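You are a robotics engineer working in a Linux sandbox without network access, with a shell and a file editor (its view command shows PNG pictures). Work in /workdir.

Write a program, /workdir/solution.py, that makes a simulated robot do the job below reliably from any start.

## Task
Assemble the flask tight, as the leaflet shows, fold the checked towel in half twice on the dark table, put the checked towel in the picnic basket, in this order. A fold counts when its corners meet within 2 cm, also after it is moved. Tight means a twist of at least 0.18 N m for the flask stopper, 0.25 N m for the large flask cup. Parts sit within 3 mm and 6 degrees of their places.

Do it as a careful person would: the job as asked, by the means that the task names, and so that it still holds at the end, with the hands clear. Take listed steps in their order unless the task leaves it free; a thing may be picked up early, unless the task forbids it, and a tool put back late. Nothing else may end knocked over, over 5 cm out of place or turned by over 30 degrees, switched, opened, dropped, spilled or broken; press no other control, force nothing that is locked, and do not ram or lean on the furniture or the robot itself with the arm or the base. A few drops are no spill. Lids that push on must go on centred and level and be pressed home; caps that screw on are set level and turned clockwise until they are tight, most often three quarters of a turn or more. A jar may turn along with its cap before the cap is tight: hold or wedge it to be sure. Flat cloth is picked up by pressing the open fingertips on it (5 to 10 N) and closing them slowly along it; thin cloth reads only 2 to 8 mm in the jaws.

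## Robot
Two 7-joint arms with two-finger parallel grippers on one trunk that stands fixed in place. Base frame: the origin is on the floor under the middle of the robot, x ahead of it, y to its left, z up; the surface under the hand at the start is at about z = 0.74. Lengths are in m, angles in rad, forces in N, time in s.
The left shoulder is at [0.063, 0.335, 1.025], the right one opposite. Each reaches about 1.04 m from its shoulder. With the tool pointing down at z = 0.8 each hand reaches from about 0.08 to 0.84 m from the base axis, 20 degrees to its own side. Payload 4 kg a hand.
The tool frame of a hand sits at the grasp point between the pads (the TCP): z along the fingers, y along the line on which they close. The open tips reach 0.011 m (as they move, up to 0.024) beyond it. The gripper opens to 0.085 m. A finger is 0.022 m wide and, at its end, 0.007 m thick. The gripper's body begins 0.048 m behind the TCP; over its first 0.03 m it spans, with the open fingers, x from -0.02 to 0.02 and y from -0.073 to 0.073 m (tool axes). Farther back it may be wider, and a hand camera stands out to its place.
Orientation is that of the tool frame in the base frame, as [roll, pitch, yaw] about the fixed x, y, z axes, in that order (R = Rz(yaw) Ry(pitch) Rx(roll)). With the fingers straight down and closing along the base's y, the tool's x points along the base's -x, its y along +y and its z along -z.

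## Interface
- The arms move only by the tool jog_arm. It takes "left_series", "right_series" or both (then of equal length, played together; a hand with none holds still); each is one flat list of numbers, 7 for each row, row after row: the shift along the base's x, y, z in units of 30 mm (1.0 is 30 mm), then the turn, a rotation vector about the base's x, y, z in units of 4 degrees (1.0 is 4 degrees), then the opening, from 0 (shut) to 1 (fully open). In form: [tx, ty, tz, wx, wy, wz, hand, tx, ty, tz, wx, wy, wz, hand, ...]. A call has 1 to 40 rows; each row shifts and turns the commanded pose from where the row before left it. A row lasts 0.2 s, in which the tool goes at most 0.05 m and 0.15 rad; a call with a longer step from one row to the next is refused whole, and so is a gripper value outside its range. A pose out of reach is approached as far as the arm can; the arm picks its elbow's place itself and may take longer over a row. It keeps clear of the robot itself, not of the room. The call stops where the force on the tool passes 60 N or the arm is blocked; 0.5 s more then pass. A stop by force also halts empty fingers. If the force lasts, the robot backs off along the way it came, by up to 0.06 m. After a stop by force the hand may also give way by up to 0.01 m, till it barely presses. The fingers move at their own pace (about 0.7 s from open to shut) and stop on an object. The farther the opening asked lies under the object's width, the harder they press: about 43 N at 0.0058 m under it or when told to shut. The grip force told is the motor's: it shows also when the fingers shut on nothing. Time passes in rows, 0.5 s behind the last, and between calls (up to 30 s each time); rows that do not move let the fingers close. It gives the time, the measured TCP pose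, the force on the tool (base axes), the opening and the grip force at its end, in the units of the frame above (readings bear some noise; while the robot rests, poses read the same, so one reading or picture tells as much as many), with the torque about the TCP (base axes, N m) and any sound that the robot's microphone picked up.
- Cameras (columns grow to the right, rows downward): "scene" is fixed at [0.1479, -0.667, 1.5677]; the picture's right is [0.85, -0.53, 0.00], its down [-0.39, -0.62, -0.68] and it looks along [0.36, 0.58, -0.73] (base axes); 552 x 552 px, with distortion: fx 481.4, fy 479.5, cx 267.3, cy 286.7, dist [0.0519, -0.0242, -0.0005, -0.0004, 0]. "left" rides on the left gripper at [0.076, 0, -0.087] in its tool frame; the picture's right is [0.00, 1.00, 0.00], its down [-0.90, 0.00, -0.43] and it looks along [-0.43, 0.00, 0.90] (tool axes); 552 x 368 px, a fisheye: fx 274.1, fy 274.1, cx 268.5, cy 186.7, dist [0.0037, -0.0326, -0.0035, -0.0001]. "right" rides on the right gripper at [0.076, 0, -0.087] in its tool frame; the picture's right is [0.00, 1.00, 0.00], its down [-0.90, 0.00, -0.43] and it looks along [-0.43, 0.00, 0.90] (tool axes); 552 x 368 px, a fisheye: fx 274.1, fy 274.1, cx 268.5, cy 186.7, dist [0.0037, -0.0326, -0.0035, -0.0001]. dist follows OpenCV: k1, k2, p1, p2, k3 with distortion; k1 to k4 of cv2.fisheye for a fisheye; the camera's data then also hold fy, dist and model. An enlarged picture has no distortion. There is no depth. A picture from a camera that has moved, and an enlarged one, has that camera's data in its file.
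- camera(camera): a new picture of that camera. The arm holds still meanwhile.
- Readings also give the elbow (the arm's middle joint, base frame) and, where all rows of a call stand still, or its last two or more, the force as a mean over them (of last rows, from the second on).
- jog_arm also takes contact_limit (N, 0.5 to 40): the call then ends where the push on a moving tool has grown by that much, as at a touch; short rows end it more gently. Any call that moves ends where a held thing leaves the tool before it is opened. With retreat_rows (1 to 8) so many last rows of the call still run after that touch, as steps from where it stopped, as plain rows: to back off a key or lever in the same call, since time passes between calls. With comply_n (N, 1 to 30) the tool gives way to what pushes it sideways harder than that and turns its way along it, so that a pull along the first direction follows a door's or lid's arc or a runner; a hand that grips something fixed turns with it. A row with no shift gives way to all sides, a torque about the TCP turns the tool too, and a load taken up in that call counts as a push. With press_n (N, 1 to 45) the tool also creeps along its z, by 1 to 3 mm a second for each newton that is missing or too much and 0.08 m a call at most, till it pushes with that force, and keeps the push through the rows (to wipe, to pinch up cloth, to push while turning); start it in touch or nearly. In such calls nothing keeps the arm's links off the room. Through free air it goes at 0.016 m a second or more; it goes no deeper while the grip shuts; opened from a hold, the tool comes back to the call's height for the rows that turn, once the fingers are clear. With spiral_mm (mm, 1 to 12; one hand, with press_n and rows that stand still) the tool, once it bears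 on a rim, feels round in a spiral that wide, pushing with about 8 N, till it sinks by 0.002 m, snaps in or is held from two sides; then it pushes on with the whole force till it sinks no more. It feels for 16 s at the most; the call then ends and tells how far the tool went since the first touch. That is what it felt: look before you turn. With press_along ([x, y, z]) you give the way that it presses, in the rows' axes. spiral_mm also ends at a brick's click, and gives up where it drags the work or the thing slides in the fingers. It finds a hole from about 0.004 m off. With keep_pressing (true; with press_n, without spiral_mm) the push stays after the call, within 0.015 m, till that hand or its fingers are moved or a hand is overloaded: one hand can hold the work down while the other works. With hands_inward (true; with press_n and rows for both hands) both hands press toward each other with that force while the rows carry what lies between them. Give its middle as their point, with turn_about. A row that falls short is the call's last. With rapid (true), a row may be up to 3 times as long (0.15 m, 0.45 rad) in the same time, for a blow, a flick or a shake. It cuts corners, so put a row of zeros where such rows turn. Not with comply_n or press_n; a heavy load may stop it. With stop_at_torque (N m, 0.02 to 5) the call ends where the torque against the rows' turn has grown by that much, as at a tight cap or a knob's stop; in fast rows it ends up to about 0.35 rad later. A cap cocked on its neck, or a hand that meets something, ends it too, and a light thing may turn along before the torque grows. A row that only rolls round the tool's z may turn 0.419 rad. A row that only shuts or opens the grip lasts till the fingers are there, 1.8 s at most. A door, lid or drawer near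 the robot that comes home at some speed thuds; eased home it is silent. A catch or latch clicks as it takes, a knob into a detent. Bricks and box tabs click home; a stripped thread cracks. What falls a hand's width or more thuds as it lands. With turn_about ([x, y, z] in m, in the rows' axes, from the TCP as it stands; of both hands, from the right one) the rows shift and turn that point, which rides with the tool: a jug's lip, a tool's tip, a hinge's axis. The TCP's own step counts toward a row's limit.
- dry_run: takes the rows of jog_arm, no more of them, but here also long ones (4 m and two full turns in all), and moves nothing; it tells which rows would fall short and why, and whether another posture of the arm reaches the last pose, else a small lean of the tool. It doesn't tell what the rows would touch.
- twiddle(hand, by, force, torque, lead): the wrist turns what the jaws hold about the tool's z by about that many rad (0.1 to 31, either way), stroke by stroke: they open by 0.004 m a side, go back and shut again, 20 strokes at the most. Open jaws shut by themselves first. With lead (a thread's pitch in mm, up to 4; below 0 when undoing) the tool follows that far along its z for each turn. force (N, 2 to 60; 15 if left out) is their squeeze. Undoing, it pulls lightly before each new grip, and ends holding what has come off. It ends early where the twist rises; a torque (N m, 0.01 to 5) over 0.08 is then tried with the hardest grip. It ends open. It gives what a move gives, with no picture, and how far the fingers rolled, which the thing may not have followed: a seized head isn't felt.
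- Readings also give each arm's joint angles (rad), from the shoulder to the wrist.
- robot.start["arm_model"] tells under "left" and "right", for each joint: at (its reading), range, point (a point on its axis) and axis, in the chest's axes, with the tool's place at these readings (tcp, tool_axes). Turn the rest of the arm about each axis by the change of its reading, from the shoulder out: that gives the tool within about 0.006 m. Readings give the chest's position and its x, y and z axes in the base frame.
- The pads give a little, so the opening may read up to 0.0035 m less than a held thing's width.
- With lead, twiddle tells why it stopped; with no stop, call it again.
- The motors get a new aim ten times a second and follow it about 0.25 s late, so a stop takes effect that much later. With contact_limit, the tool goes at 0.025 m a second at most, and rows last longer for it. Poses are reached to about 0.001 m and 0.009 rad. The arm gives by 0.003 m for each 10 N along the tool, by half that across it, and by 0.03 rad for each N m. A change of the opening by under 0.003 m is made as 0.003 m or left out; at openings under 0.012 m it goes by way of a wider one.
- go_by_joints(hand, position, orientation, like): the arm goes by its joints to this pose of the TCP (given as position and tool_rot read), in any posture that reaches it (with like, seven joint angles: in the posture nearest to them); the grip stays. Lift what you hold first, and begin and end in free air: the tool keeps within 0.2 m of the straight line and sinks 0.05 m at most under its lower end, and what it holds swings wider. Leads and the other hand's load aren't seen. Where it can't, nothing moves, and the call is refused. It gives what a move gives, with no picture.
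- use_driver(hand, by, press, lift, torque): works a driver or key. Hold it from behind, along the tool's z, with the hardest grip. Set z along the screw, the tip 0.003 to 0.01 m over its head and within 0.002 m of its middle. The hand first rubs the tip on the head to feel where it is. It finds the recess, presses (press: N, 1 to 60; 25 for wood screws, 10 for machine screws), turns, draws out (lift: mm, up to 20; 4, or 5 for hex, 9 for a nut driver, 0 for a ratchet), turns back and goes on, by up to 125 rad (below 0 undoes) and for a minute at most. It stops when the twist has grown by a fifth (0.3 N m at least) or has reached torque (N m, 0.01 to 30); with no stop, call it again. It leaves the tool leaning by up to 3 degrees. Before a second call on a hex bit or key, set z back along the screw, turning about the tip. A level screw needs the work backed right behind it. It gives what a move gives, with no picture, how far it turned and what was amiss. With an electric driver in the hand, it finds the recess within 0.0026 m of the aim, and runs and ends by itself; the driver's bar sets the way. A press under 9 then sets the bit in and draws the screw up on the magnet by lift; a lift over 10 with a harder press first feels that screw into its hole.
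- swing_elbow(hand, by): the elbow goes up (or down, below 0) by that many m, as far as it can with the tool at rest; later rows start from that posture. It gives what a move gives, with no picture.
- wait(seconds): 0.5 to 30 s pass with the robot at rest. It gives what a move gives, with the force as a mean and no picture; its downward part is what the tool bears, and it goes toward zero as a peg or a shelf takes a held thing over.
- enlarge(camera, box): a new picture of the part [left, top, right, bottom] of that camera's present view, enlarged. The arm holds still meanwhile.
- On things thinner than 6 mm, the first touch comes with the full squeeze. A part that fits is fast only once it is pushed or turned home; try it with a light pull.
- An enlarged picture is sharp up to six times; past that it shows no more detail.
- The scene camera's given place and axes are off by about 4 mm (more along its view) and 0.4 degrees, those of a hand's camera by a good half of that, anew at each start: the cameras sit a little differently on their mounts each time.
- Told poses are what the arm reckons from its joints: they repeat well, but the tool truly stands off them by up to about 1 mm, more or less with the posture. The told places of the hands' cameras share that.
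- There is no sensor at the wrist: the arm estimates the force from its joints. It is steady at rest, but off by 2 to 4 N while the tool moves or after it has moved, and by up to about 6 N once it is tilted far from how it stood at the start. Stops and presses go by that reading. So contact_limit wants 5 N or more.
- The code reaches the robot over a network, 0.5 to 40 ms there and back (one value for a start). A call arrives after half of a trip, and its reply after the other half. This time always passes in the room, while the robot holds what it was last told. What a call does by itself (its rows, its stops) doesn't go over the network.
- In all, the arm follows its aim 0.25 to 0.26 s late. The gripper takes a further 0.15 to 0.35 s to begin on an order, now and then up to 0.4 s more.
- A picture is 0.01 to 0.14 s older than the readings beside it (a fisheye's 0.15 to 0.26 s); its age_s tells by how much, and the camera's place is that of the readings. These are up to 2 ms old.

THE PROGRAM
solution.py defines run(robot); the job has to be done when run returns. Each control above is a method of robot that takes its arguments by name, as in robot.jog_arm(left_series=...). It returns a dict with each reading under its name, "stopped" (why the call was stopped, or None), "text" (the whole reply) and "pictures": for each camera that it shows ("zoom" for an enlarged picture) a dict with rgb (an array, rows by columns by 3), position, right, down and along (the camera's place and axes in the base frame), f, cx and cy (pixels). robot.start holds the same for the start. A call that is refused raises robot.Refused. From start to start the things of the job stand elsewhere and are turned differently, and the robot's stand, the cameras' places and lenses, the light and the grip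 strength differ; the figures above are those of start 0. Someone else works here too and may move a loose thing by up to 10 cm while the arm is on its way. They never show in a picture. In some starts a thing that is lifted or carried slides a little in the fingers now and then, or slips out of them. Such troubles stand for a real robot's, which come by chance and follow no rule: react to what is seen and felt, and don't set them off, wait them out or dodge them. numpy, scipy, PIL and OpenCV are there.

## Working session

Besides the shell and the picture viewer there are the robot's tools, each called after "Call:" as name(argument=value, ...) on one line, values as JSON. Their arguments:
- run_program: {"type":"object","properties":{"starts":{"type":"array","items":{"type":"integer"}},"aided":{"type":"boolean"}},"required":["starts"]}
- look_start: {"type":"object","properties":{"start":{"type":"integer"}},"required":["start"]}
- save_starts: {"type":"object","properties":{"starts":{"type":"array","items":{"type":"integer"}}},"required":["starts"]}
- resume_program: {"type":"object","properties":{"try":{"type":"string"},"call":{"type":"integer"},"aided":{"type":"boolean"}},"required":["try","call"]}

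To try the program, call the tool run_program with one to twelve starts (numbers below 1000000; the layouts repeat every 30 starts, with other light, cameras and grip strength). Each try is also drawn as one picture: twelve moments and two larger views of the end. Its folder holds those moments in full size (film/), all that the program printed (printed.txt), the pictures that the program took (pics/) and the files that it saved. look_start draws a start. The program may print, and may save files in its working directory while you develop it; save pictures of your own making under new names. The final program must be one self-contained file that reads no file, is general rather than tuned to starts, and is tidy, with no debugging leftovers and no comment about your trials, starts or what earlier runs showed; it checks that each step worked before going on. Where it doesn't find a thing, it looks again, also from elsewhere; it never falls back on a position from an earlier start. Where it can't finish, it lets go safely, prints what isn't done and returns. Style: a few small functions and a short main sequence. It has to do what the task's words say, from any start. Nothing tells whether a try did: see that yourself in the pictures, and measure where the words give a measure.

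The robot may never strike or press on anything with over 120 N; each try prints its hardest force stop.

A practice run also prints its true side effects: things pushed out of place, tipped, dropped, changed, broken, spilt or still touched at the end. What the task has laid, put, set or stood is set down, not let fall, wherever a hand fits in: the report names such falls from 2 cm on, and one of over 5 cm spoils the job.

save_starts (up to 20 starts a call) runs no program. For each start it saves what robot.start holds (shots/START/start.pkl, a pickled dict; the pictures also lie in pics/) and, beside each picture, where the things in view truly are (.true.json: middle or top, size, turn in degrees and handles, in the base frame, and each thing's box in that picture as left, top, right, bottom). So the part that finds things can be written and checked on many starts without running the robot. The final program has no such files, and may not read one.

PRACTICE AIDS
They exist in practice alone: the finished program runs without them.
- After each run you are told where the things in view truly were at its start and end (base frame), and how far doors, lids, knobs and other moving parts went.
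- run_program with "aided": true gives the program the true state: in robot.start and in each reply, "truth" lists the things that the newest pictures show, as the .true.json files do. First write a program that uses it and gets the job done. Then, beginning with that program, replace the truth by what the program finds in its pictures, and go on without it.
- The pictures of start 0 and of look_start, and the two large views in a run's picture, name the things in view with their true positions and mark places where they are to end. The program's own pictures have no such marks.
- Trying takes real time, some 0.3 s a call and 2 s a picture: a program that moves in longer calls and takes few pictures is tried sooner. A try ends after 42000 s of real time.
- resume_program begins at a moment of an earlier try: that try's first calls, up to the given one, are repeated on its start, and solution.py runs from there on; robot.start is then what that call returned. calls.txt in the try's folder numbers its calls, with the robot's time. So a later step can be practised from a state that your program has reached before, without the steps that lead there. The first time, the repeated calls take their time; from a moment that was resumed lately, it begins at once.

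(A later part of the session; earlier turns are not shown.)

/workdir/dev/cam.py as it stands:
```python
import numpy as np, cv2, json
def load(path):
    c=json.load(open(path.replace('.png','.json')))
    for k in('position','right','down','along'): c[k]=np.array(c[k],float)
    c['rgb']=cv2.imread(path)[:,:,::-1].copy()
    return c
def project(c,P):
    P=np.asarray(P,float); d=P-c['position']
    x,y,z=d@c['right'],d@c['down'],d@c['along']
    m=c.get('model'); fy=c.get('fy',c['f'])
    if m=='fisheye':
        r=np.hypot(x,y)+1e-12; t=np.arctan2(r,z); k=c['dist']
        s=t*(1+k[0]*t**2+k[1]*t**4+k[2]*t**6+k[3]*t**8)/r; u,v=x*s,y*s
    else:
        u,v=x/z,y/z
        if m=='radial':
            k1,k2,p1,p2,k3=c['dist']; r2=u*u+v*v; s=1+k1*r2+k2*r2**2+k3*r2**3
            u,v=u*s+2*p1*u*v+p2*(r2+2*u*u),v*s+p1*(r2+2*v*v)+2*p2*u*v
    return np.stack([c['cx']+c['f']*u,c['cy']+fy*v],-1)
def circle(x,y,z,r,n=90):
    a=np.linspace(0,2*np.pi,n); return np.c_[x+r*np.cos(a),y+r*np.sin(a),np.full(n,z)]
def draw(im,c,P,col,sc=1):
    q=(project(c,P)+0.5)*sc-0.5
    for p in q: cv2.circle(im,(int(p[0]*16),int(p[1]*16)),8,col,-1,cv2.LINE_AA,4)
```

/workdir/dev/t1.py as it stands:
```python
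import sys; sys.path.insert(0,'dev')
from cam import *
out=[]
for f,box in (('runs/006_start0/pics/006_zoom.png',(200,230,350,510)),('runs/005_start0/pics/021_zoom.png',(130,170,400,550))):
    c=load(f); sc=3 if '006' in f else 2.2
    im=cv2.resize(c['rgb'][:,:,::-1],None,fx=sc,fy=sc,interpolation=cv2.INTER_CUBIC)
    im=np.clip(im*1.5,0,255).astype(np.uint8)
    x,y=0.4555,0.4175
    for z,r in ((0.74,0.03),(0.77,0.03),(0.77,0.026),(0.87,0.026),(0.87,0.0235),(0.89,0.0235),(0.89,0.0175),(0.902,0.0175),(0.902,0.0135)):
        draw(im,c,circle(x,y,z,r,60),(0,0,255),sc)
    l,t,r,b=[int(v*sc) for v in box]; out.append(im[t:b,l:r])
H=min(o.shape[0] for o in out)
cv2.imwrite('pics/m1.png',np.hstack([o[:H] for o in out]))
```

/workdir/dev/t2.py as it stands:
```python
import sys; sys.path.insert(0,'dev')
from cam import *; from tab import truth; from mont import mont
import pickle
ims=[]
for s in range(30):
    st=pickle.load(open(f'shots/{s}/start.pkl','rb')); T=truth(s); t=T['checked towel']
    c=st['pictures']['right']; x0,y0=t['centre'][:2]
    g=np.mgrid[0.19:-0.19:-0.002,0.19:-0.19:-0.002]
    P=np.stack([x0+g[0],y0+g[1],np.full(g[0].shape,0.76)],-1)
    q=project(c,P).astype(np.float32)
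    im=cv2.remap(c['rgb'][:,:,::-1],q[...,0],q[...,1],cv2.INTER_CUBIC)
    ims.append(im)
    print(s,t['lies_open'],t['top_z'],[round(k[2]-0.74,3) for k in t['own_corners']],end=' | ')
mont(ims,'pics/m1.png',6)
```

View /tmp/m.png

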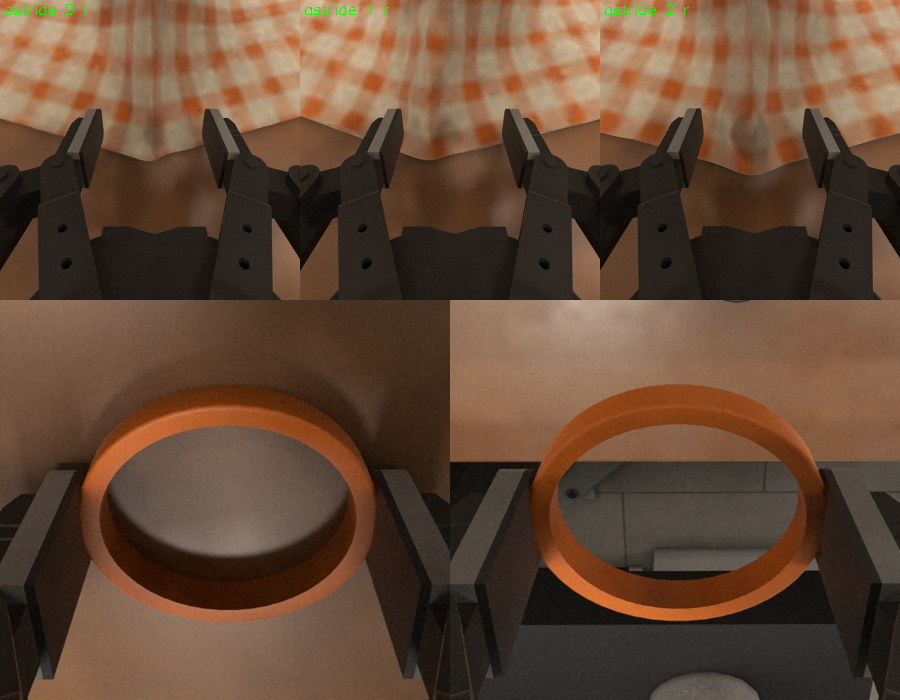

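```bash
cd /workdir; sed -n 48,182p src/d_flask.py
```

```text
    def free(xy):
        return table.holds(xy) & (table.apart(xy, [name]) > 0.03) & (length(xy - thing.xy) < (0.6 if wide else 0.2))

    upright = candidates(thing.part, views, free)
    if thing.tilt == 0:
        return upright
    fallen = fallen_candidates(thing.part, views, free)
    return fallen[:1] + upright[:1] + fallen[1:] + upright[1:]


def locate(arm, table, name):
    """Look straight down on a thing and note how it stands; search for it if it isn't there."""
    last = table.things[name]
    for search in (None, "near", "wide", "wide"):
        for xy in look_around(arm, table, last, search == "wide") if search else [last.xy] * (last.tilt == 0):
            table.things[name] = guess = last._replace(xy=xy)
            top = at(xy, last.part.height)
            room, attitude = best_attitude(arm, table, lambda pose: [lens_over(top, pose)], arm.width, LEANS)
            if room > 0:
                travel(arm, table, lens_over(top, attitude), attitude, pause=3)
                thing = measure(arm, guess) if last.tilt == 0 else examine(arm, guess)
                if thing:
                    table.things[name] = thing
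                    return thing
        table.things[name] = last = last._replace(tilt=None) if search == "wide" else last
    raise Failure(f"the {name} is nowhere to be seen")


def grasp_point(thing, attitude):
    """Where the TCP stands to hold a thing by its top."""
    part = thing.part
    tips = at(thing.xy, max(part.height - part.hold, 0.002 + 0.011 * np.sin(attitude[1])))
    return tips - tip_reach(2 * part.waist) * tool_axes(attitude)[:, 2]


def open_width(part):
    return min(2 * part.waist + 0.022, JAWS)


def grasp_attitude(arm, table, thing, pitch=0, **choice):
    """The best attitude with this pitch in which the arm can take or leave a thing, or None."""
    def poses_of(attitude):
        return [grasp_point(thing, attitude) + lift * UP for lift in (0, 0.05)]

    room, attitude = best_attitude(arm, table, poses_of, open_width(thing.part), [pitch], [thing.part.name], **choice)
    return attitude if room > 0.003 else None


def holds(arm):
    return abs(arm.opening - 2 * arm.load.part.waist) < 0.004


def pick(arm, table, thing, attitude):
    """Take hold of a thing that was just located."""
    name, grasp = thing.part.name, grasp_point(thing, attitude)
    arm.width = open_width(thing.part)
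    travel(arm, table, grasp + (thing.part.hold + 0.012) * UP, attitude)
    if not arm.go(grasp + 0.001 * UP, contact_limit=9):
        raise Mishap(f"the fingers met something beside the {name}")
    arm.settle(grasp, attitude)
    arm.grip(0)
    arm.load = Load(thing.part, grasp[2] - TABLE)
    del table.things[name]
    show(arm, "picked " + name)
    if not holds(arm):
        raise Mishap(f"the fingers missed the {name}")


def let_go(arm):
    """Open the fingers and draw them up off the load."""
    part, arm.load = arm.load.part, None
    arm.grip(min(2 * part.waist + 0.016, JAWS))
    arm.go(arm.aim + (part.hold + 0.01) * UP)


def lower(arm, table, xy, attitude):
    """Carry the load to this place and lower it till it touches the table."""
    stand = grasp_point(Thing(xy, arm.load.part), attitude)
    travel(arm, table, stand + 0.025 * UP, attitude)
    arm.go(stand - 0.003 * UP, contact_limit=6)


def put_down(arm, table, spots):
    """Stand the load on the first of these places that the arm can get to."""
    part = arm.load.part
    for xy in spots:
        attitude = grasp_attitude(arm, table, Thing(xy, part), arm.attitude[1])
        if attitude is not None:
            lower(arm, table, xy, attitude)
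            table.things[part.name] = Thing(xy, part)
            return let_go(arm)
    raise Failure(f"there is no room for the {part.name}")


def turning_place(arm, table, name, pitches, heights):
    """A free place, and a yaw with which the hand can swing from the first pitch and height to the second there."""
    stations = [*zip(pitches, heights)] + [(pitch, max(heights) + 0.04) for pitch in np.linspace(*pitches, 4)]
    choices = []
    for xy in table.spots(name, arm.aim[:2], 0.14):
        for yaw in bearing(xy - arm.shoulder[:2]) + np.outer([1.6, 1.9, 1.3, 2.2, 1, 0.6, 0.2], [1, -1]).ravel():
            poses = [(at(xy, height), np.array([yaw, pitch, 0])) for pitch, height in stations]
            if all(arm.reaches(*pose) and arm.posture(*pose)[5] > 0.3 and abs(arm.posture(*pose)[6]) < 2.6 for pose in poses):
                choices.append((hand_room(table, poses, 2 * arm.load.part.waist + 0.02), xy, yaw))
                if choices[-1][0] > 0.005:
                    return xy, yaw
    room, *place = max(choices, key=lambda choice: choice[0], default=[-1])
    if room < -0.012:
        raise Failure(f"there is no room to turn the {name} upright")
    return place


def pad_point(height, pitch, width):
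    """The point between the pads (tool axes) that takes a thing at this height; for a low one, their lower corner."""
    inset = min(0.011, (height - 0.002) / (np.cos(pitch) + abs(np.sin(pitch))))
    return np.array([np.clip(-pitch / 0.3, -1, 1) * (0.011 - inset), 0, tip_reach(width) - inset])


def tip_up(arm, shape, xy, tilt, pitches):
    """Take the part between the fingers anew at the first pitch, lift it, and set it down at the second."""
    width, height = 2 * shape.grip[0], grip_height(shape, tilt)
    first, second = (np.array([arm.attitude[0], pitch, 0]) for pitch in pitches)
    arm.grip(width + 0.008)
    play({arm: [(at(xy, height) - tool_axes(attitude) @ pad_point(height, attitude[1], width), attitude)
                for attitude in np.linspace(arm.attitude, first, 16)[1:]]})
    arm.grip(0)
    show(arm, "regripped")
    rested = at(xy, grip_height(shape, tilt - np.ptp(pitches))) - tool_axes(second) @ pad_point(height, first[1], width)
    above = at(rested, np.hypot(*shape.grip) + 0.035)
    if not holds(arm) or not (arm.go(above, step=0.02) and arm.go(above, second)):
        raise Mishap(f"the {arm.load.part.name} got away")
    arm.go(rested - 0.003 * UP, contact_limit=7)
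    show(arm, "tipped")


def lying_grasp(arm, table, thing):
```

```bash
cd /workdir; cat src/f_towel.py
```

```text
# ---------------------------------------------------------------- spreading, folding and packing the towel

PATIENCE = 6000                             # seconds after which the towel is given up


def check_time(arms):
    if arms[0].clock > PATIENCE:
        raise Failure("the towel kept coming out askew")


def spans(outline):
    """The towel's width at three distances from its near edge, and its depth at three places."""
    ahead, left, centre = outline.ahead, outline.left, outline.centre
    hem = outline.edge(centre, -ahead)
    return (np.array([outline.chord(hem + depth * ahead, left) for depth in (0.04, 0.13, 0.21)]),
            np.array([outline.chord(centre + out * outline.size[1] * left, ahead) for out in (-0.42, 0, 0.42)]))


def lies_open(outline):
    """Whether the towel shows its whole length and breadth, but for a far hem that may be turned back."""
    widths, depths = spans(outline)
    log("    widths", np.round(widths, 3), "depths", np.round(depths, 3))
    return np.all(np.abs(widths - LONG) < 0.012) and np.all((depths > 0.255) & (depths < SHORT + 0.012))


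def long_middle(outline):
    """The left and the right end of the open towel's long middle line, or False if its checks don't bear that out."""
    hem = np.array([outline.edge(outline.centre + out * outline.left, -outline.ahead) for out in (0.17, 0, -0.17)])
    line = outline.middle_line(hem + (SHORT / 2 - 0.002) * outline.ahead, outline.ahead)
    return line is not None and [outline.edge(end, unit(end - other)) for end, other in (line[::2], line[::-2])]


def corners_clean(arms, table, outline, end, slack):
    """Whether neither of the near (-1) or the far (1) corners is turned in."""
    return all(Corner(arm, table, outline, end, -arm.winding).miss < slack for arm in arms)


def turned_over(outline):
    """By how much the towel is too narrow if it lies as it would with a short hem turned over, else 0."""
    widths, depths = spans(outline)
    missing = LONG - widths.min()
    return missing * (0.012 < missing < 0.085 and np.ptp(widths) < 0.05 and np.median(depths) > 0.24)


def hem_poses(arms, table, outline, first, second):
    """Poses in which the hands pinch the towel at two vertices, the left one's first; None if they can't.
    Jaws that close across a hem crease it, so they close along whatever may be a short hem if they can,
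    and they keep off the very corners of a long one.
    A folded towel is pinched farther in, which takes its top layer only."""
    axis, inward = ABREAST + wrap(bearing(second - first) - ABREAST), outline.inward(first, second)
    inboard = (second - first) * 0.085 * (length(second - first) > 0.42)
    places = [outline.inside(vertex + 0.006 * inward, 0.035 if outline.folded else 0.015)
              for vertex in (first + inboard, second - inboard)]
    across, along = (axis, axis + np.pi), (axis + np.pi / 2,) * 2
    for yaws, pitch in ((across if length(second - first) > SHORT + 0.035 else along, 0), (across, 0.35)):
        poses = {arm: stance(arm, table, at(xy, 0), yaw, pitch) for arm, xy, yaw in zip(arms, places, yaws)}
        if (all(pose is not None and length(pose[1][1:]) < 0.55 for pose in poses.values())
                and length(places[1] - places[0]) > 0.18 and arms_gap(poses) > 0.185):
            return poses
    return None


def best_poses(arms, table, outline, luck):
    """Poses for both hands at the ends of a long hem, or what comes nearest to that; None if there are none."""
    def merit(first, second):
        aslant = abs(wrap(bearing(second - first) - ABREAST))
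        overhanging = (length(second - first) < 0.36) * sum(x < table.front + 0.015 for x, _ in (first, second))
        return outline.hem_likeness(first, second) - 2 * (first[0] + second[0]) - 0.1 * aslant - 1.5 * overhanging + luck()

    pairs = [(first, second) for first in outline.vertices for second in outline.vertices
             if length(first - second) > 0.2 and first[1] - second[1] > -0.2 * length(first - second)]
    pairs.sort(key=lambda pair: -merit(*pair))
    return next(filter(None, (hem_poses(arms, table, outline, *pair) for pair in pairs[:12])), None)


def end_poses(arms, table, outline, side):
    """Poses for both hands at the ends of the left (1) or the right (-1) short hem, or None."""
    corners = [outline.corner(end, side)[0] for end in (side, -side)]
    return hem_poses(arms, table, outline, *corners) or hem_poses(arms, table, outline, *corners[::-1])


def pinch_near(arms, table, outline, tip):
    """Pinch the towel near this place with the nearer hand."""
    xy = outline.inside(tip, 0.035 if outline.folded else 0.02)
    arm, other = sorted(arms, key=lambda arm: length(xy - arm.shoulder[:2]))
    rest(other, table)
    poses = {arm: stance(arm, table, at(xy, 0), bearing(xy - arm.shoulder[:2]))}
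    mark([xy])
    approach(poses)
    pinch(poses)


def spread_once(arms, table, zone, outline, luck, by_end):
    """Lay the towel out anew with both hands or, if it is too small a heap for that, pinch it with one."""
    poses = by_end and end_poses(arms, table, outline, by_end) or best_poses(arms, table, outline, luck)
    if poses is None:
        return pinch_near(arms, table, outline, max(outline.vertices, key=lambda tip: outline.corner_likeness(tip) + luck()))
    mark([pose[0] for pose in poses.values() if pose])
    approach(poses)
    pinch(poses)
    carrier = Carrier(arms, table)
    by_far_hem = heading(carrier.axis + np.pi / 2) @ (outline.centre - carrier.middle) < 0
    carrier.stretch(zone)
    if carrier.span > SHORT:
        carrier.lay(zone.y, SHORT, zone.far - 0.035)
    else:
        carrier.lay_sideways(zone, np.pi / 2 if by_far_hem and np.ptp(carrier.yaws) < 1 else -np.pi / 2)
    release(arms)


def shed(arms, table, zone):
    """If a hand still holds the towel, lay it out with that hand; end with both hands open."""
    keeper = holding(arms)[-1:]
    release([arm for arm in arms if arm not in keeper and arm.width == 0], BITE)
    for arm in keeper:
        trail(arm, arms[arms[0] is arm], table, zone)


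def finger_pose(tip, attitude, width, side):
    """The pose that puts the left (1) or the right (-1) fingertip at this point."""
    return tip - tool_axes(attitude) @ [0, side * width / 2, tip_reach(width)], np.array(attitude, float)


def stroke(arm, table, anchor, outward):
    """Press down and work the jaws so that one finger stays at the anchor and the other wipes outward."""
    attitude = [wrap(bearing(outward) + arm.winding * np.pi / 2), 0, 0]
    widths = [0.013] * 5 + [*np.linspace(0.013, JAWS, 13)] + [JAWS] * 2
    poses = [finger_pose(at(anchor, 0.01), attitude, width, -arm.winding) for width in widths]
    if not all(arm.reaches(*pose, 0.003) for pose in poses) or hand_room(table, poses, JAWS) < 0:
        log("    no stroke")
        return
    if length(arm.aim - poses[0][0]) > 0.15:
        approach({arm: poses[0]})
    arm.width = widths[0]
    follow({arm: [(poses[0][0] + height * UP, poses[0][1]) for height in (0.04, 0.015, 0)]}, pause=2)
    arm.call("jog_arm", **{f"{arm.side}_series": arm.rows(poses, widths)}, press_n=6, press_along=[0, 0, -1])
    arm.width = widths[-1]
    arm.resync()
    st([arm], "stroked")
    lift([arm], 0.04)


def smooth(arms, table, outline):
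    """Stroke both ends of the towel outward, to open a hem that is turned over."""
    for arm, outward in zip(arms, (outline.left, -outline.left)):
        hem = outline.edge(outline.centre + 0.13 * outward, -outline.ahead)
        for inner in (hem + depth * outline.ahead for depth in (0.19, 0.11, 0.025)):
            stroke(arm, table, outline.edge(inner, outward) - (LONG - outline.chord(inner, outward) + 0.028) * outward, outward)


def dress_corners(arms, table, outline):
    """Stroke the near corners outward if they are turned in."""
    for arm in arms:
        if not arm.lens_error.any():
            calibrate_on_texture(arm, table, at(outline.centre - 0.13 * arm.winding * outline.left, 0.002))
        corner = Corner(arm, table, outline, -1, -arm.winding)
        outward = -unit(corner.inward.sum(0))
        if corner.miss > 0.006:
            stroke(arm, table, corner.tip - 0.06 * outward, outward)


def spread_out(arms, table, zone, dice):
    """Lay the towel out again and again till it lies flat; returns the ends of its long middle line then."""
    dressed = smoothed = balked = False
    for done in range(25):
        check_time(arms)
        outline, slack = see_towel(arms, table, zone), min(0.0003 * done, 0.004)
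        try:
            line, missing = lies_open(outline) and long_middle(outline), turned_over(outline)
            if line and dressed and corners_clean(arms, table, outline, -1, 0.0065 + slack):
                return line
            if line and not dressed and corners_clean(arms, table, outline, 1, 0.0095 + slack):
                dressed = True
                dress_corners(arms, table, outline)
            elif 0 < missing < 0.03 and not smoothed:
                dressed, smoothed = False, True
                smooth(arms, table, outline)
            else:
                by_end = dice.choice((1, -1)) if missing and not balked else 0
                dressed, smoothed, balked = False, False, True
                spread_once(arms, table, zone, outline, lambda: 0.03 * min(done, 12) * dice.normal(), by_end)
                balked = False
        except Mishap as mishap:
            print(f"{mishap}; trying again")
            log("MISHAP", mishap)
        shed(arms, table, zone)
    raise Mishap("the towel would not lie flat")


def fold_lengthwise(arms, table, zone, line):
    """Pinch both ends of the long middle line, so that the halves hang together, and lay them down."""
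    inward = unit(line[1] - line[0])
    poses = {arm: stance(arm, table, at(end + 0.014 * way, 0), bearing(way))
             for arm, end, way in zip(arms, line, (inward, -inward))}
    flat(arms, line)
    approach(poses)
    pinch(poses, 0.041)
    carrier = Carrier(arms, table)
    carrier.carry([(carrier.middle, SHORT / 2 + 0.01, carrier.axis)])
    carrier.lay(zone.y, SHORT / 2, np.clip(0.56, table.front + 0.2, zone.far - 0.06), 0.012, 0.4)
    release(arms)


def short_middle(outline):
    """The near and the far end of the strip's short middle line."""
    guess = np.mean([outline.edge(outline.centre + 0.04 * outline.ahead, way) for way in (outline.left, -outline.left)], 0)
    line = outline.middle_line(guess[None], outline.left)
    if line is None:
        raise Mishap("the strip's checks are out of step with its ends")
    return [outline.edge(line[0], way) for way in (-outline.ahead, outline.ahead)]


def open_side(zone):
    """On which side, left (1) or right (-1), the second fold leaves the towel's corners; that is the near hand's."""
    return -1 if zone.y > -0.03 else 1


def fold_across(arms, table, zone, outline):
    """Raise the strip's short middle line from its far end, clamp the sloping ridge near the hems, and lift it level."""
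    def on_ridge(arm, rise, slope, short=0.0, back=0.0):
        along, depth, pitch = holds[arm]
        attitude = np.array([bearing(ahead), pitch + slope, 0])
        crest = at(hems - back * ahead, rise) + along * np.append(np.cos(slope) * ahead, np.sin(slope))
        return crest + (depth - short - tip_reach(0)) * tool_axes(attitude)[:, 2], attitude

    (far, near), (hems, fold), ahead = arms[::-open_side(zone)], short_middle(outline), outline.ahead
    holds = {far: (length(fold - hems) - 0.012, 0.02, -0.37), near: (0.04, 0.018, 0.15)}
    start = fold - 0.012 * ahead - 0.001 * far.winding * outline.left
    poses = {far: stance(far, table, at(start, 0), bearing(ahead), -0.22), near: on_ridge(near, 0, 0.55, 0.07, 0.03)}
    strip(arms, outline, hems)
    approach(poses)
    pinch({far: poses[far]}, 0.046)
    follow({far: [on_ridge(far, 0.002, slope) for slope in (0.3, 0.42, 0.55)]}, step=0.015)
    squeeze(far)
    near.width = 0.06
    follow({far: [on_ridge(far, 0.03, 0.5)], near: [on_ridge(near, 0.01, 0.55, 0.07, 0.03)]}, step=0.015, pause=1)
    follow({far: [on_ridge(far, 0.002, 0.75)], near: [on_ridge(near, 0.002, 0.75, 0.07, 0.02)]}, step=0.015)
    follow({near: [on_ridge(near, 0.002, 0.75, short) for short in (0.055, 0)]}, step=0.02, pause=1)
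    peek(near, "astride %d" % V["k"], r=0.07)
    near.grip(0)
    squeeze(near)
    st(arms, "clamped"); rel(arms, "d:clamped")
    if near.opening > 0.007:
        release(arms, 0.04)
        raise Mishap("the ridge of the second fold came out double")
    back = max(hems[0] - 0.4, 0)
    stations = (0.015, 0.55), (0.035, 0.35), (0.1, 0.12, 0, max(back - 0.03, 0)), (LONG / 2 + 0.025, 0.12, 0, back)
    follow({arm: [on_ridge(arm, *station) for station in stations] for arm in arms}, step=0.02)
    carrier, square = Carrier(arms, table), ABREAST + 0.2 * far.winding
    carrier.keep_pitches()
    carrier.carry([(carrier.middle, LONG / 2 + 0.01, axis) for axis in (carrier.axis, square)], step=0.025, pause=2)
    rel(arms, "turned")
    carrier.lay(np.clip(0.05, zone.y, zone.y + 0.1), LONG / 2, table.front + 0.225, 0.006, 0.45, square)
    rel(arms, "F2 laid")
    release(arms)


def fits(outline, size, slack):
    """Whether the towel is a rectangle of this depth and width, with nothing sticking out by more than the slack."""
    excess = outline.size - size
    log("    fits", excess, outline.area / np.prod(size), "skew", bearing(outline.ahead))
    return np.all((excess > -0.012) & (excess < slack)) and outline.area > 0.94 * np.prod(size)


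def folded_well(arm, table, outline, end, side):
    """Whether the corners meet in the given corner of the outline; as time goes by, less margin is asked for."""
    limit = 0.0195 + 0.003 * arm.clock / PATIENCE
    return fits(outline, (LONG / 2, SHORT / 2), 0.018) and corner_gap(arm, table, outline, end, side) < limit


def fold_twice(arms, table, zone, dice):
    """Spread the towel out and fold it in half both ways; returns its outline then."""
    fold_lengthwise(arms, table, zone, spread_out(arms, table, zone, dice))
    outline = see_towel(arms, table, zone); gaps(arms[0])
    if not fits(outline, (SHORT / 2, LONG), (0.011, 0.022)):
        raise Mishap("the first fold came out askew")
    fold_across(arms, table, zone, outline)
    outline = see_towel(arms, table, zone); gaps(arms[0])
    rest(arms[0], table)
    if not folded_well(arms[1], table, outline, -1, open_side(zone)):
        pinch_near(arms, table, outline, outline.corner(-1, open_side(zone))[0])
        raise Mishap("the corners of the second fold don't meet")
    return outline


def drift(before, after, wood, xy, most):
    """How far the checks round this place have moved toward the robot between two pictures from one place."""
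    points = Grid(xy - [most + 0.03, 0.038], xy + [0.03, 0.038], 0.001).level(0.006)
    first, second = (tones(sample(view, points), wood)[..., 1] for view in (before, after))
    _, match, _, (column, row) = cv2.minMaxLoc(cv2.matchTemplate(second, first[-55:-5, 8:-8], cv2.TM_CCOEFF_NORMED))
    log("    drift", match, row - len(first) + 55, column - 8)
    if match < 0.5:
        raise Mishap("the towel went out of sight")
    return 0.001 * np.array([row - len(first) + 55, column - 8])


def push_out(arms, table, outline, overhang):
    """Push the folded towel by its fold till its hems overhang the table's edge; returns the middle of the hems."""
    def behind(xy, height):
        return at(xy, height) - tip_reach(JAWS) * tool_axes(leaning)[:, 2], leaning

    pusher, watcher = arms
    rest(watcher, table)
    hems, fold = (outline.edge(outline.centre, way * outline.ahead) for way in (-1, 1))
    leaning, looking = np.array([bearing(outline.ahead), 0.5, 0]), np.array([0, 0.3, 0])
    watcher.go(draw_in(watcher, lens_over(at((table.front + 0.12, hems[1] - 0.26), 0), looking, 0.36), looking), looking)
    if not follow({pusher: [behind(fold + out * outline.ahead, height)
                            for out, height in ((0.022, 0.08), (0.022, 0.02), (0.022, 0.007), (0.008, 0.007))]}, pause=2):
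        raise Mishap("the hand did not get behind the towel")
    before = watcher.picture()
    for _ in range(10):
        step = min(0.8 * (hems[0] - table.front + overhang), 0.028)
        if step < 0.002:
            follow({pusher: [(pusher.aim + shift, leaning) for shift in ([0.015, 0, 0.003], [0.015, 0, 0.12])]})
            return hems
        pusher.go(pusher.aim - [step, 0, 0], step=0.008, pause=3)
        after = watcher.picture()
        hems, before = hems + drift(before, after, wood_colour(after), hems + [0.062, -0.025], step), after
        rel(arms, "pushed %.0f" % (1000 * (hems[0] - table.front)))
    raise Mishap("the towel did not slide")


def clamp_hems(arm, table, y, roll, dip):
    """Get one finger under the overhanging hems, raise them and shut the jaws on all layers."""
    def lower_tip(out, height, width=JAWS):
        return finger_pose(at((table.front - out, y), height), attitude, width, -1)

    for lean in (0, 0.15, 0.3, 0.45):
        attitude = np.array([np.pi / 2, -lean, -roll])
        way = [lower_tip(*place) for place in ((0.045, 0.1), (0.042, 0), (0.034, -0.9 * dip), (0.006, -dip),
                                               (0.006, -0.7 * dip), (0.01, -0.3 * dip), (0.008, 0.003))]
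        if all(arm.reaches(*pose, 0.005) for pose in way):
            break
    travel(arm, table, *way[0])
    if not follow({arm: way[1:]}, step=0.011):
        raise Mishap("the finger did not get under the towel")
    peek(arm, "under", at((table.front, y), 0), 0.06)
    widths = [*np.arange(0.075, 0, -0.01), 0, 0]
    poses = [lower_tip(0.008, 0.004, max(width, 0.004)) for width in widths]
    arm.call("jog_arm", **{f"{arm.side}_series": arm.rows(poses, widths)})
    arm.aim = poses[-1][0]
    arm.grip(0)
    squeeze(arm)
    st([arm], "clamped"); peek(arm, "clamped", r=0.06)
    if not 0.0036 < arm.opening < 0.007:
        release([arm], 0.04)
        raise Mishap("the jaws did not get the towel's four layers")


def lay_in_basket(arm, table, aside):
    """Lift the clamped towel, draw it over the basket's near rim and along its floor.
    Held so far to the left of its middle, it hangs askew; drawing it that way sets it straight."""
    def along_basket(stations):
        centre, angle = table.basket
        left = aside * heading(angle + np.pi / 2)
        return [stance(arm, table, at(centre + along * heading(angle) + np.interp(along, (-0.13, 0.072), (0, 0.85)) * left, height),
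                       angle - np.pi / 2, lean, 0.15) for along, height in stations]

    def carry(route, **options):
        if not follow({arm: route}, **options) or not holding([arm], 0.003):
            raise Mishap("the towel did not follow the hand")

    tips, (yaw, lean, roll) = tips_of(arm)[:2], arm.attitude
    carry([stance(arm, table, at(tips + [back, 0], height), yaw, lean, share * roll)
           for back, height, share in ((0.005, 0.04, 0.9), (0.05, 0.14, 0.4), (0.11, 0.22, 0), (0.11, 0.28, 0))], pause=2)
    rel([arm], "lifted")
    carry(along_basket([(-0.185, 0.28)]), pause=3)
    table.set_basket(find_basket([arm.picture()]) or table.basket)
    carry(along_basket([(-0.185, 0.28), (-0.185, 0.22)]), pause=2)
    carry(along_basket([(-0.13, 0.19), (-0.03, 0.12), (0.03, 0.06), (0.072, 0.022)]), step=0.02)
    rel([arm], "in basket")
    release([arm], 0.03)


def calibrate_on_basket(arms, table, zone):
    """Calibrate the right camera on the basket's floor, from where it will later look at the towel's corners."""
    point, side = at(table.basket[0], BASKET_FLOOR), table.basket[1] + 0.75 * np.pi * open_side(zone)
    calibrate_on_texture(arms[1], table, point, glance_poses(arms[1], table, point + 0.01 * UP, side))


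def see_basket(arms, table):
    """The towel's outline as seen from above the basket and the share of it that lies inside, or (None, 0)."""
    def around_basket():
        x, y = table.basket[0]
        return Zone(x - 0.16, x + 0.185, y, WICKER)

    rest(arms[0], table)
    views = look_down(arms[1:], around_basket())
    table.set_basket(find_basket(views) or table.basket)
    try:
        outline = Outline(views, table, around_basket())
    except Mishap:
        return None, 0
    record(arms, views, table, around_basket(), outline)
    return outline, table.in_basket(outline.grid.xy[outline.mask]).mean()


def pack(arms, table, zone, outline):
    """Take the folded towel by all its layers and lay it in the basket; the robot's stand may leave little room for that."""
    left, right = arms
    overhang, roll, dip = (0.029, 0.7, 0.036) if table.front > STAND + 0.09 else (0.026, 0.55, 0.02)
    hems = push_out(arms, table, outline, overhang)
    rest(left, table)
    clamp_hems(right, table, hems[1] + 0.03 * open_side(zone), roll, dip)
    lay_in_basket(right, table, -0.03 * open_side(zone))
    outline, inside = see_basket(arms, table)
    log("    inside", inside); gaps(left)
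    if inside < 0.98 or not folded_well(right, table, outline, 1, -open_side(zone)):
        raise Mishap("the towel does not lie well folded in the basket")


def fetch(arms, table, zone):
    """Bring the towel back to the zone if it is still held or lies in the basket."""
    shed(arms, table, zone)
    outline, inside = see_basket(arms, table)
    if inside > 0.15:
        pinch_near(arms, table, outline, outline.corner(1, -open_side(zone))[0])
        shed(arms, table, zone)
```

```bash
cd /workdir; cat src/g_main.py; cat /tmp/t1.py /tmp/t2.py; cat dev/x37.py; cat dev/dbg.py
```

```text
# ---------------------------------------------------------------- the job

def towel_zone(table, basket):
    """The stretch between the basket and the things on the left; the towel is struck from the clutter."""
    x, y = np.moveaxis(table.grid.xy, -1, 0)
    table.set_clutter(table.clutter & (y > basket[0][1] + 0.6))
    left = y[table.clutter & ~table.tall & (x < table.front + 0.33)].min(initial=9)
    middle = max(basket[0][1] + 0.385, min(0, left - 0.3))
    table.set_basket(basket)
    leaflet = x[table.tall & (np.abs(y - middle) < 0.3)].min(initial=9)
    return Zone(table.front, min(table.front + 0.355, leaflet - 0.004), middle)


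def park_flask(arms, table, zone):
    """Stand the flask well away from the zone, unless it is there already, and give it a wide berth from now on."""
    def distance(xy):
        return np.hypot(np.maximum(xy[..., 0] - zone.far, 0), np.maximum(xy[..., 1] - zone.y - 0.25, 0)).clip(0, 0.22)

    flask = table.things[FLASK.name]
    if flask.tilt != 0 or distance(flask.xy) < 0.22:
        spots = table.spots(FLASK.name, flask.xy, 0)
        spots = spots[spots[:, 1] > zone.y]
        move(arms, table, FLASK.name, spots[np.argsort(-distance(spots), kind="stable")])
    table.things[FLASK.name] = Thing(table.things[FLASK.name].xy, FLASK._replace(radius=0.05, height=0.23))


def make_room(arms, flask):
    """Survey the table anew and clear a zone on it for the towel; returns (table, zone)."""
    for _ in range(3):
        views = survey(arms)
        table, basket = Table(views), find_basket(views)
        pickle.dump(views, open("survey2.pkl", "wb"))
        if basket:
            table.parts[FLASK.name], table.things[FLASK.name] = flask.part, flask
            table.wipe(flask.xy, FLASK.radius)
            zone = towel_zone(table, basket)
            log("zone", zone, table.front, table.back, basket, "true", true_table(V["layout"])[1], LAYOUTS[V["layout"]]["table"], LAYOUTS[V["layout"]]["basket"])
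            rest_both(arms, table)
            persist(arms, table, park_flask, zone)
            log("parked", table.things[FLASK.name].xy, arms[0].readings["clock"])
            rest_both(arms, table)
            with suppress(Mishap):
                calibrate_on_basket(arms, table, zone)
            rest_both(arms, table)
            return table, zone
    raise Failure("the basket is nowhere to be seen")


def fold_and_pack(arms, table, zone):
    """Fold the towel and lay it in the basket, beginning anew whenever a check fails."""
    dice = np.random.default_rng(0)
    for attempt in range(20):
        check_time(arms)
        new_attempt(arms, attempt)
        try:
            if attempt:
                fetch(arms, table, zone)
            pack(arms, table, zone, fold_twice(arms, table, zone, dice))
            return rest_both(arms, table)
        except Mishap as mishap:
            print(f"{mishap}; beginning the towel anew")
            log("REDO", mishap)
    raise Failure("no try at the towel worked")


def hands_off(arms):
    """Lower what a hand still holds till it touches something, let go, and draw the hand back."""
    for arm in arms:
        arm.resync()
        if arm.width == 0:
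            arm.go(at(arm.aim, min(arm.aim[2] - TABLE, 0.03)), contact_limit=6)
        arm.grip(JAWS)
        arm.go(arm.aim - 0.1 * arm.axes[:, 2])


def run(robot):
    readings = dict(robot.start)
    arms = Arm(robot, "left", readings), Arm(robot, "right", readings)
    to_do = "assemble the flask, fold the towel, put it in the basket"
    begin(arms)
    try:
        get_ready(arms)
        flask = assemble(arms)
        to_do = "fold the towel, put it in the basket"
        fold_and_pack(arms, *make_room(arms, flask))
    except Failure as failure:
        log("FAILED", failure); show(arms[0], "end"); show(arms[1], "end")
        with suppress(Mishap):
            hands_off(arms)
        print(f"Not done: {to_do} ({failure}).")
import sys,glob,pickle,cv2,numpy as np
sys.path.insert(0,'/workdir'); import solution as S
def tops():
    for d in sorted(glob.glob('/workdir/runs/090_*')):
        for f in sorted(glob.glob(d+'/stack*.pkl'),key=lambda f:int(f.split('stack')[-1][:-4])):
            v,rough,inward,t,k,tip=pickle.load(open(f,'rb'))
            if len(v)>2:
                c=S.Corner.__new__(S.Corner); c.rough,c.inward,c.tip=rough,inward,tip; yield '%s.%d'%(d[-3:],k),v,c,t
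if __name__=='__main__':
    T=[]
    for tag,v,c,t in tops():
        ims=[]
        for w,h in zip(v[:3],(0.006,0.019,0.019)):
            im=np.ascontiguousarray(np.uint8(np.clip(c.patch(w,h)*1.2,0,255))[...,::-1])
            for p in t:
                q=((p[:2]+S.slant(w['position']-p)*(S.TABLE+h-p[2])-c.rough)@c.inward.T+0.024)/0.0004; cv2.circle(im,(int(q[1]),int(q[0])),2,(255,0,0),1)
            ims.append(im)
        o=np.hstack(ims); cv2.putText(o,tag,(3,14),0,0.5,(0,255,0),1); T.append(o)
    T+=[T[0]*0]*(-len(T)%4); cv2.imwrite('/tmp/m.png',np.vstack([np.hstack(T[i:i+4]) for i in range(0,len(T),4)]))
import sys; sys.path.insert(0,'/tmp')
from t1 import *
def outermost(c,view,mix,thr):
    rgb=c.patch(view,0.019); depth=S.PATCH.min(-1)
    f=S.tones(rgb,np.median(rgb[depth<-0.012],0))@mix
    lo,hi=np.percentile(f[depth<-0.012],90),np.percentile(f[depth>0.02],60)
    cells=S.PATCH[S.largest(S.morph(f>lo+thr*(hi-lo),cv2.MORPH_OPEN,1))]
    return S.at(c.rough+cells[cells.sum(1).argmin()]@c.inward,0.019)
D=list(tops())
for tag,v,c,t in D:
    G=1000*S.length(t[:,None]-t).max(); top=t[t[:,2].argmax()]-S.at(c.tip,0.006); out=[]
    for mix,thr in (((1,2,1),0.3),((1,2,1),0.2),((1,3,2),0.25),((0.5,2,1.5),0.3)):
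        (a,g),(b,h)=[(p,S.slant(w['position']-p)) for w in v[1:3] for p in [outermost(c,w,mix,thr)]]
        e=a+np.append(g,1)*((a-b)[:2]@(h-g))/S.length(h-g)**2-S.at(c.tip,0.006)
        out.append('%3.0f %3.0f %3.0f =%3.0f'%(*(1000*e[:2]@c.inward.T),1000*e[2],1000*S.length(e)))
    print(tag,'G %3.0f'%G,'true %3.0f %3.0f %3.0f =%3.0f'%(*(1000*top[:2]@c.inward.T),1000*top[2],1000*S.length(top)),'|',' | '.join(out))
CAP=7000
def check_time(arms):
    if _t.time()-T0>CAP: raise Failure('time')
def new_attempt(arms,k):
    V['k']=k; log('ATTEMPT',k,'kind',0,'t',arms[0].clock,'real',round(_t.time()-T0))
def keep_corner(arm,c,views):
    V['nc']=n=V.get('nc',0)+1; t=corners(arm); z=None; c.views=views
    if t is not None: d=length(t[:,:2]-c.tip); z=np.round(1000*(t[d<0.04,2]-TABLE)),np.round(1000*d[d<0.04])
    log('    corner',n,arm.side[0],'miss %.1f'%(1000*c.miss),'true z, off',z)
def keep_view(c,view): c.views.append(view)
def keep_stack(arm,c,top):
    t=corners(arm)
    if len(c.views)>1:
        point=at(c.tip,0.015); a,b=glance_poses(arm,V['table'],point,bearing(c.inward.sum(0)))
        for s in (0.5,-0.4): arm.go(a[0]+s*(b[0]-a[0]),a[1],pause=3); c.views.append(arm.close_up(point,0.05))
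        if t is not None: log('    TOP est',np.round(1000*top,1),'true',np.round(1000*(t[t[:,2].argmax()]-at(c.tip,0.006)),1))
    pickle.dump((c.views,c.rough,c.inward,t,V['k'],c.tip),open('stack%d.pkl'%V['nc'],'wb'))
LV=[]
def keep_level(level,match):
    log('    match %.2f'%match.max()); LV.append(np.uint8(np.clip(np.exp(level)*1.3,0,255))[...,::-1]); cv2.imwrite('levels.png',np.hstack(LV))
def keep_top(arm,view,centre,sides,lines):
    log('    flap %.3f'%np.percentile(lines,99.5)); pickle.dump((view,centre,sides,corners(arm)),open('top%d.pkl'%V['nc'],'wb')); keep(view,'top %d'%V['k'],corners(arm))
def flat(arms,line):
    c=scene(arms[0],'FLAT'); near=c[np.argsort(c[:,0])[:2],:2]; near=near[np.argsort(-near[:,1])]
    log('   F1 aim',[round(1000*(length(e-n)-SHORT/2),1) for e,n in zip(line,near)])
def strip(arms,o,hems):
    c=scene(arms[0],'STRIP'); log('   F2 aim off',round(1000*(c[:,:2].mean(0)-hems)@o.left,1))
_pack=pack
def pack(arms,table,*a):
    V['table']=table; _pack(arms,table,*a); log('SUCCESS',arms[0].clock,round(_t.time()-T0))
    if _t.time()-T0<CAP-1700: raise Mishap('done')
def safe(f):
    def g(*a,**k):
        try: return f(*a,**k)
        except Failure: raise
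        except Exception:
            import traceback; log('DEVERR',traceback.format_exc()[-600:])
    return g
for _n in 'keep_corner keep_stack keep_level keep_top flat strip record mark peek gaps rel'.split(): globals()[_n]=safe(globals()[_n])


import json, time
np.set_printoptions(precision=4, suppress=True, linewidth=200)
def log(*a):
    with open('log.txt','a') as f: print(*[round(float(v),4) if isinstance(v,(float,np.floating)) else v for v in a],file=f)
def show(a,tag):
    L=a.readings; h=a.side
    log(f'  {tag} {h[0]} t',L['clock'],np.round(a.position,4),np.round(a.attitude,2),'F',L[h+'_ft_force'],'T',L[h+'_ft_torque'],'op',L[h+'_opening'],L[h+'_finger_force'])
    for l in L['text'].split('\n'):
        if not l.startswith(('clock','left_','right_','chest','left joints','right joints')): log('      >',l[:200])
def tru(a,n):
    for t in a.readings.get('truth',[]):
        if t['name']==n: return {k:v for k,v in t.items() if k not in('name','size','box','corners')}
_call=Arm.call
def _logged(self,control,**k):
    r=_call(self,control,**k)
    if control in('jog_arm','go_by_joints') and (r['stopped'] or 'out of reach' in r['text']) and 'contact_limit' not in k:
        log('   !!',r['clock'],[l[:130] for l in r['text'].split('\n') if not l.startswith(('clock','left_','right_','chest','left joints','right joints'))][-1:],*([[r[h+k] for k in('_elbow','_position','_joint angles')] for h in('left','right')] if 'blocked' in r['text'] else []))
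    return r
Arm.call=_logged
```

```bash
cd /workdir; grep -l "slid in the fingers" runs/*/log.txt | head -30; grep -h "^slip" runs/*/log.txt | sort | uniq -c | sort -rn | head -40; ls runs/090_*141* | head -20; ls runs/090_*141*/pics | head -80 | tr '\n' ' '; nproc; df -h /workdir | tail -1
```

```text
runs/017_start21/log.txt
runs/017_start22/log.txt
runs/058_start20/log.txt
runs/075_start77/log.txt
runs/078_start77/log.txt
runs/078_start81/log.txt
runs/083_start121/log.txt
runs/088_start163/log.txt
runs/088_start169/log.txt
runs/088_start171/log.txt
runs/090_start141/log.txt
runs/090_start178/log.txt
runs/090_start197/log.txt
     92 slip [0. 0.]
     62 slip [ 0.  -0.3]
     48 slip [0.  0.3]
     43 slip [0.3 0. ]
     38 slip [-0.3  0. ]
     37 slip [-0.3 -0.3]
     28 slip [ 0.3 -0.3]
     26 slip [0.3 0.3]
     25 slip [-0.3  0.3]
     23 slip [ 0.  -0.6]
     14 slip [0.  0.6]
     14 slip [-0.3 -0.6]
     11 slip [0.6 0. ]
      9 slip [0.3 0.6]
      9 slip [-0.3  0.6]
      9 slip [ 0.3 -0.6]
      6 slip [-0.6  0.3]
      5 slip [0.6 0.6]
      4 slip [0.6 0.3]
      4 slip [0.3 0.9]
      4 slip [-0.6  0. ]
      4 slip [-0.3 -0.9]
      3 slip [0.  2.1]
      3 slip [ 0.6 -0.3]
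      3 slip [ 0.  -0.9]
      2 slip [-0.9  0.6]
      2 slip [-0.6 -0.3]
      2 slip [-0.3  0.9]
      1 slip [0.9 2.1]
      1 slip [0.9 1.5]
      1 slip [0.9 1.2]
      1 slip [0.9 0.9]
      1 slip [0.9 0.6]
      1 slip [0.6 2.7]
      1 slip [0.6 2.1]
      1 slip [0.  2.7]
      1 slip [0.  1.2]
      1 slip [-2.1  4.8]
      1 slip [-1.2  1.8]
      1 slip [-0.9 -0.6]
calls.txt
film
film.png
log.txt
pics
printed.txt
solution.py
survey.pkl
000_left.json 000_left.png 000_right.json 000_right.png 000_scene.json 000_scene.png 001_left.json 001_left.png 002_right.json 002_right.png 003_scene.json 003_scene.png 010_left.json 010_left.png 011_right.json 011_right.png 014_left.json 014_left.png 015_right.json 015_right.png 017_left.json 017_left.png 018_right.json 018_right.png 020_left.json 020_left.png 021_right.json 021_right.png 024_left.json 024_left.png 025_right.json 025_right.png 027_left.json 027_left.png 028_right.json 028_right.png 030_left.json 030_left.png 031_right.json 031_right.png 034_left.json 034_left.png 035_right.json 035_right.png 037_left.json 037_left.png 038_right.json 038_right.png 040_left.json 040_left.png 041_right.json 041_right.png 044_left.json 044_left.png 045_right.json 045_right.png 047_left.json 047_left.png 048_right.json 048_right.png 054_zoom.json 054_zoom.png 070_zoom.json 070_zoom.png 073_zoom.json 073_zoom.png 075_zoom.json 075_zoom.png 078_zoom.json 078_zoom.png 083_zoom.json 083_zoom.png 095_zoom.json 095_zoom.png 097_zoom.json 097_zoom.png 100_zoom.json 100_zoom.png 111_zoom.json 111_zoom.png 2
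/dev/vda        252G   14G   68G  18% /
```

```bash
cd /workdir; python3 /tmp/t2.py; python3 /tmp/t1.py
```

```text
170.1 G   9 true   2   4  10 = 11 |  10  12  23 = 27 |  11  12  24 = 29 |  11  11  24 = 29 |  11  11  23 = 28
170.2 G  11 true   1   4  13 = 14 |   3   3  14 = 15 |   7   7  21 = 23 |   7   7  21 = 23 |   6   6  20 = 22
170.3 G  17 true   6   0  16 = 17 |   8   1  18 = 20 |   8   1  17 = 19 |   8   1  18 = 19 |   8   1  18 = 19
170.4 G  18 true   8  -1  15 = 17 |  10   6  18 = 22 |  10   5  18 = 21 |  11   3  18 = 21 |  11   2  17 = 21
172.0 G  18 true   7   1  14 = 16 |  11   3  20 = 23 |  12   4  22 = 26 |  12   4  22 = 25 |  12   4  21 = 24
172.1 G  23 true  -0   4   2 =  5 |   4   8  10 = 13 |   4   8  10 = 13 |   4   8  10 = 13 |   4   8  10 = 14
173.0 G  13 true   7  -0   2 =  7 |  13   7  16 = 21 |  19  14  27 = 36 |  17  14  26 = 34 |  18  13  26 = 34
173.1 G   9 true   5   1   1 =  6 |   5   8  10 = 13 |  11  16  22 = 29 |  12  14  21 = 28 |   5   7  10 = 13
173.2 G  11 true   5   0   3 =  6 |   5   6  11 = 13 |  13  14  25 = 31 |  11  15  24 = 31 |   3   7  11 = 13
175.0 G  18 true   4   4   3 =  7 |   4   4   5 =  8 |  17  18  28 = 37 |  17  18  29 = 38 |   4   4   6 =  8
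175.1 G  11 true   1  11   8 = 14 |   1   0   8 =  8 |  12  11  25 = 30 |  11  11  24 = 28 |  10   9  23 = 26
175.3 G  12 true   4   1  12 = 13 |   4   0  13 = 13 |  10   7  24 = 27 |  10   7  24 = 27 |   4   0  13 = 13
176.2 G  21 true  10   4  25 = 27 |   8   7  24 = 27 |   8   8  24 = 27 |   8   8  25 = 27 |   8   8  25 = 27
178.0 G  11 true  -0   0  10 = 10 |   1   2  11 = 12 |   1   2  12 = 12 |   1   2  11 = 12 |   1   2  11 = 12
178.2 G  18 true   7   0  19 = 20 |   8   2  19 = 21 |   8   1  19 = 20 |   8   1  19 = 20 |   8   1  19 = 20
181.0 G  33 true  -0  12  19 = 23 |   1  11  19 = 22 |  -8   6  14 = 17 |  -9   6  13 = 17 |  -9   5  13 = 16
197.0 G 106 true  79  76  12 =110 |  16  15  23 = 32 |  15  17  24 = 34 |  16  16  24 = 33 |  16  15  23 = 31
197.1 G  12 true   3   8   7 = 12 |   5  11  11 = 17 |  12  18  22 = 31 |  12  17  22 = 30 |  12  16  21 = 29
198.0 G  12 true   8  -0   5 =  9 |  18  14  27 = 36 |  19  14  28 = 37 |  19  14  28 = 37 |  18  14  27 = 36
198.2 G  16 true   2  -1  15 = 15 |   2  -1  15 = 15 | -20  -3   7 = 21 | -20  -8   4 = 22 | -20  -7   5 = 21
```

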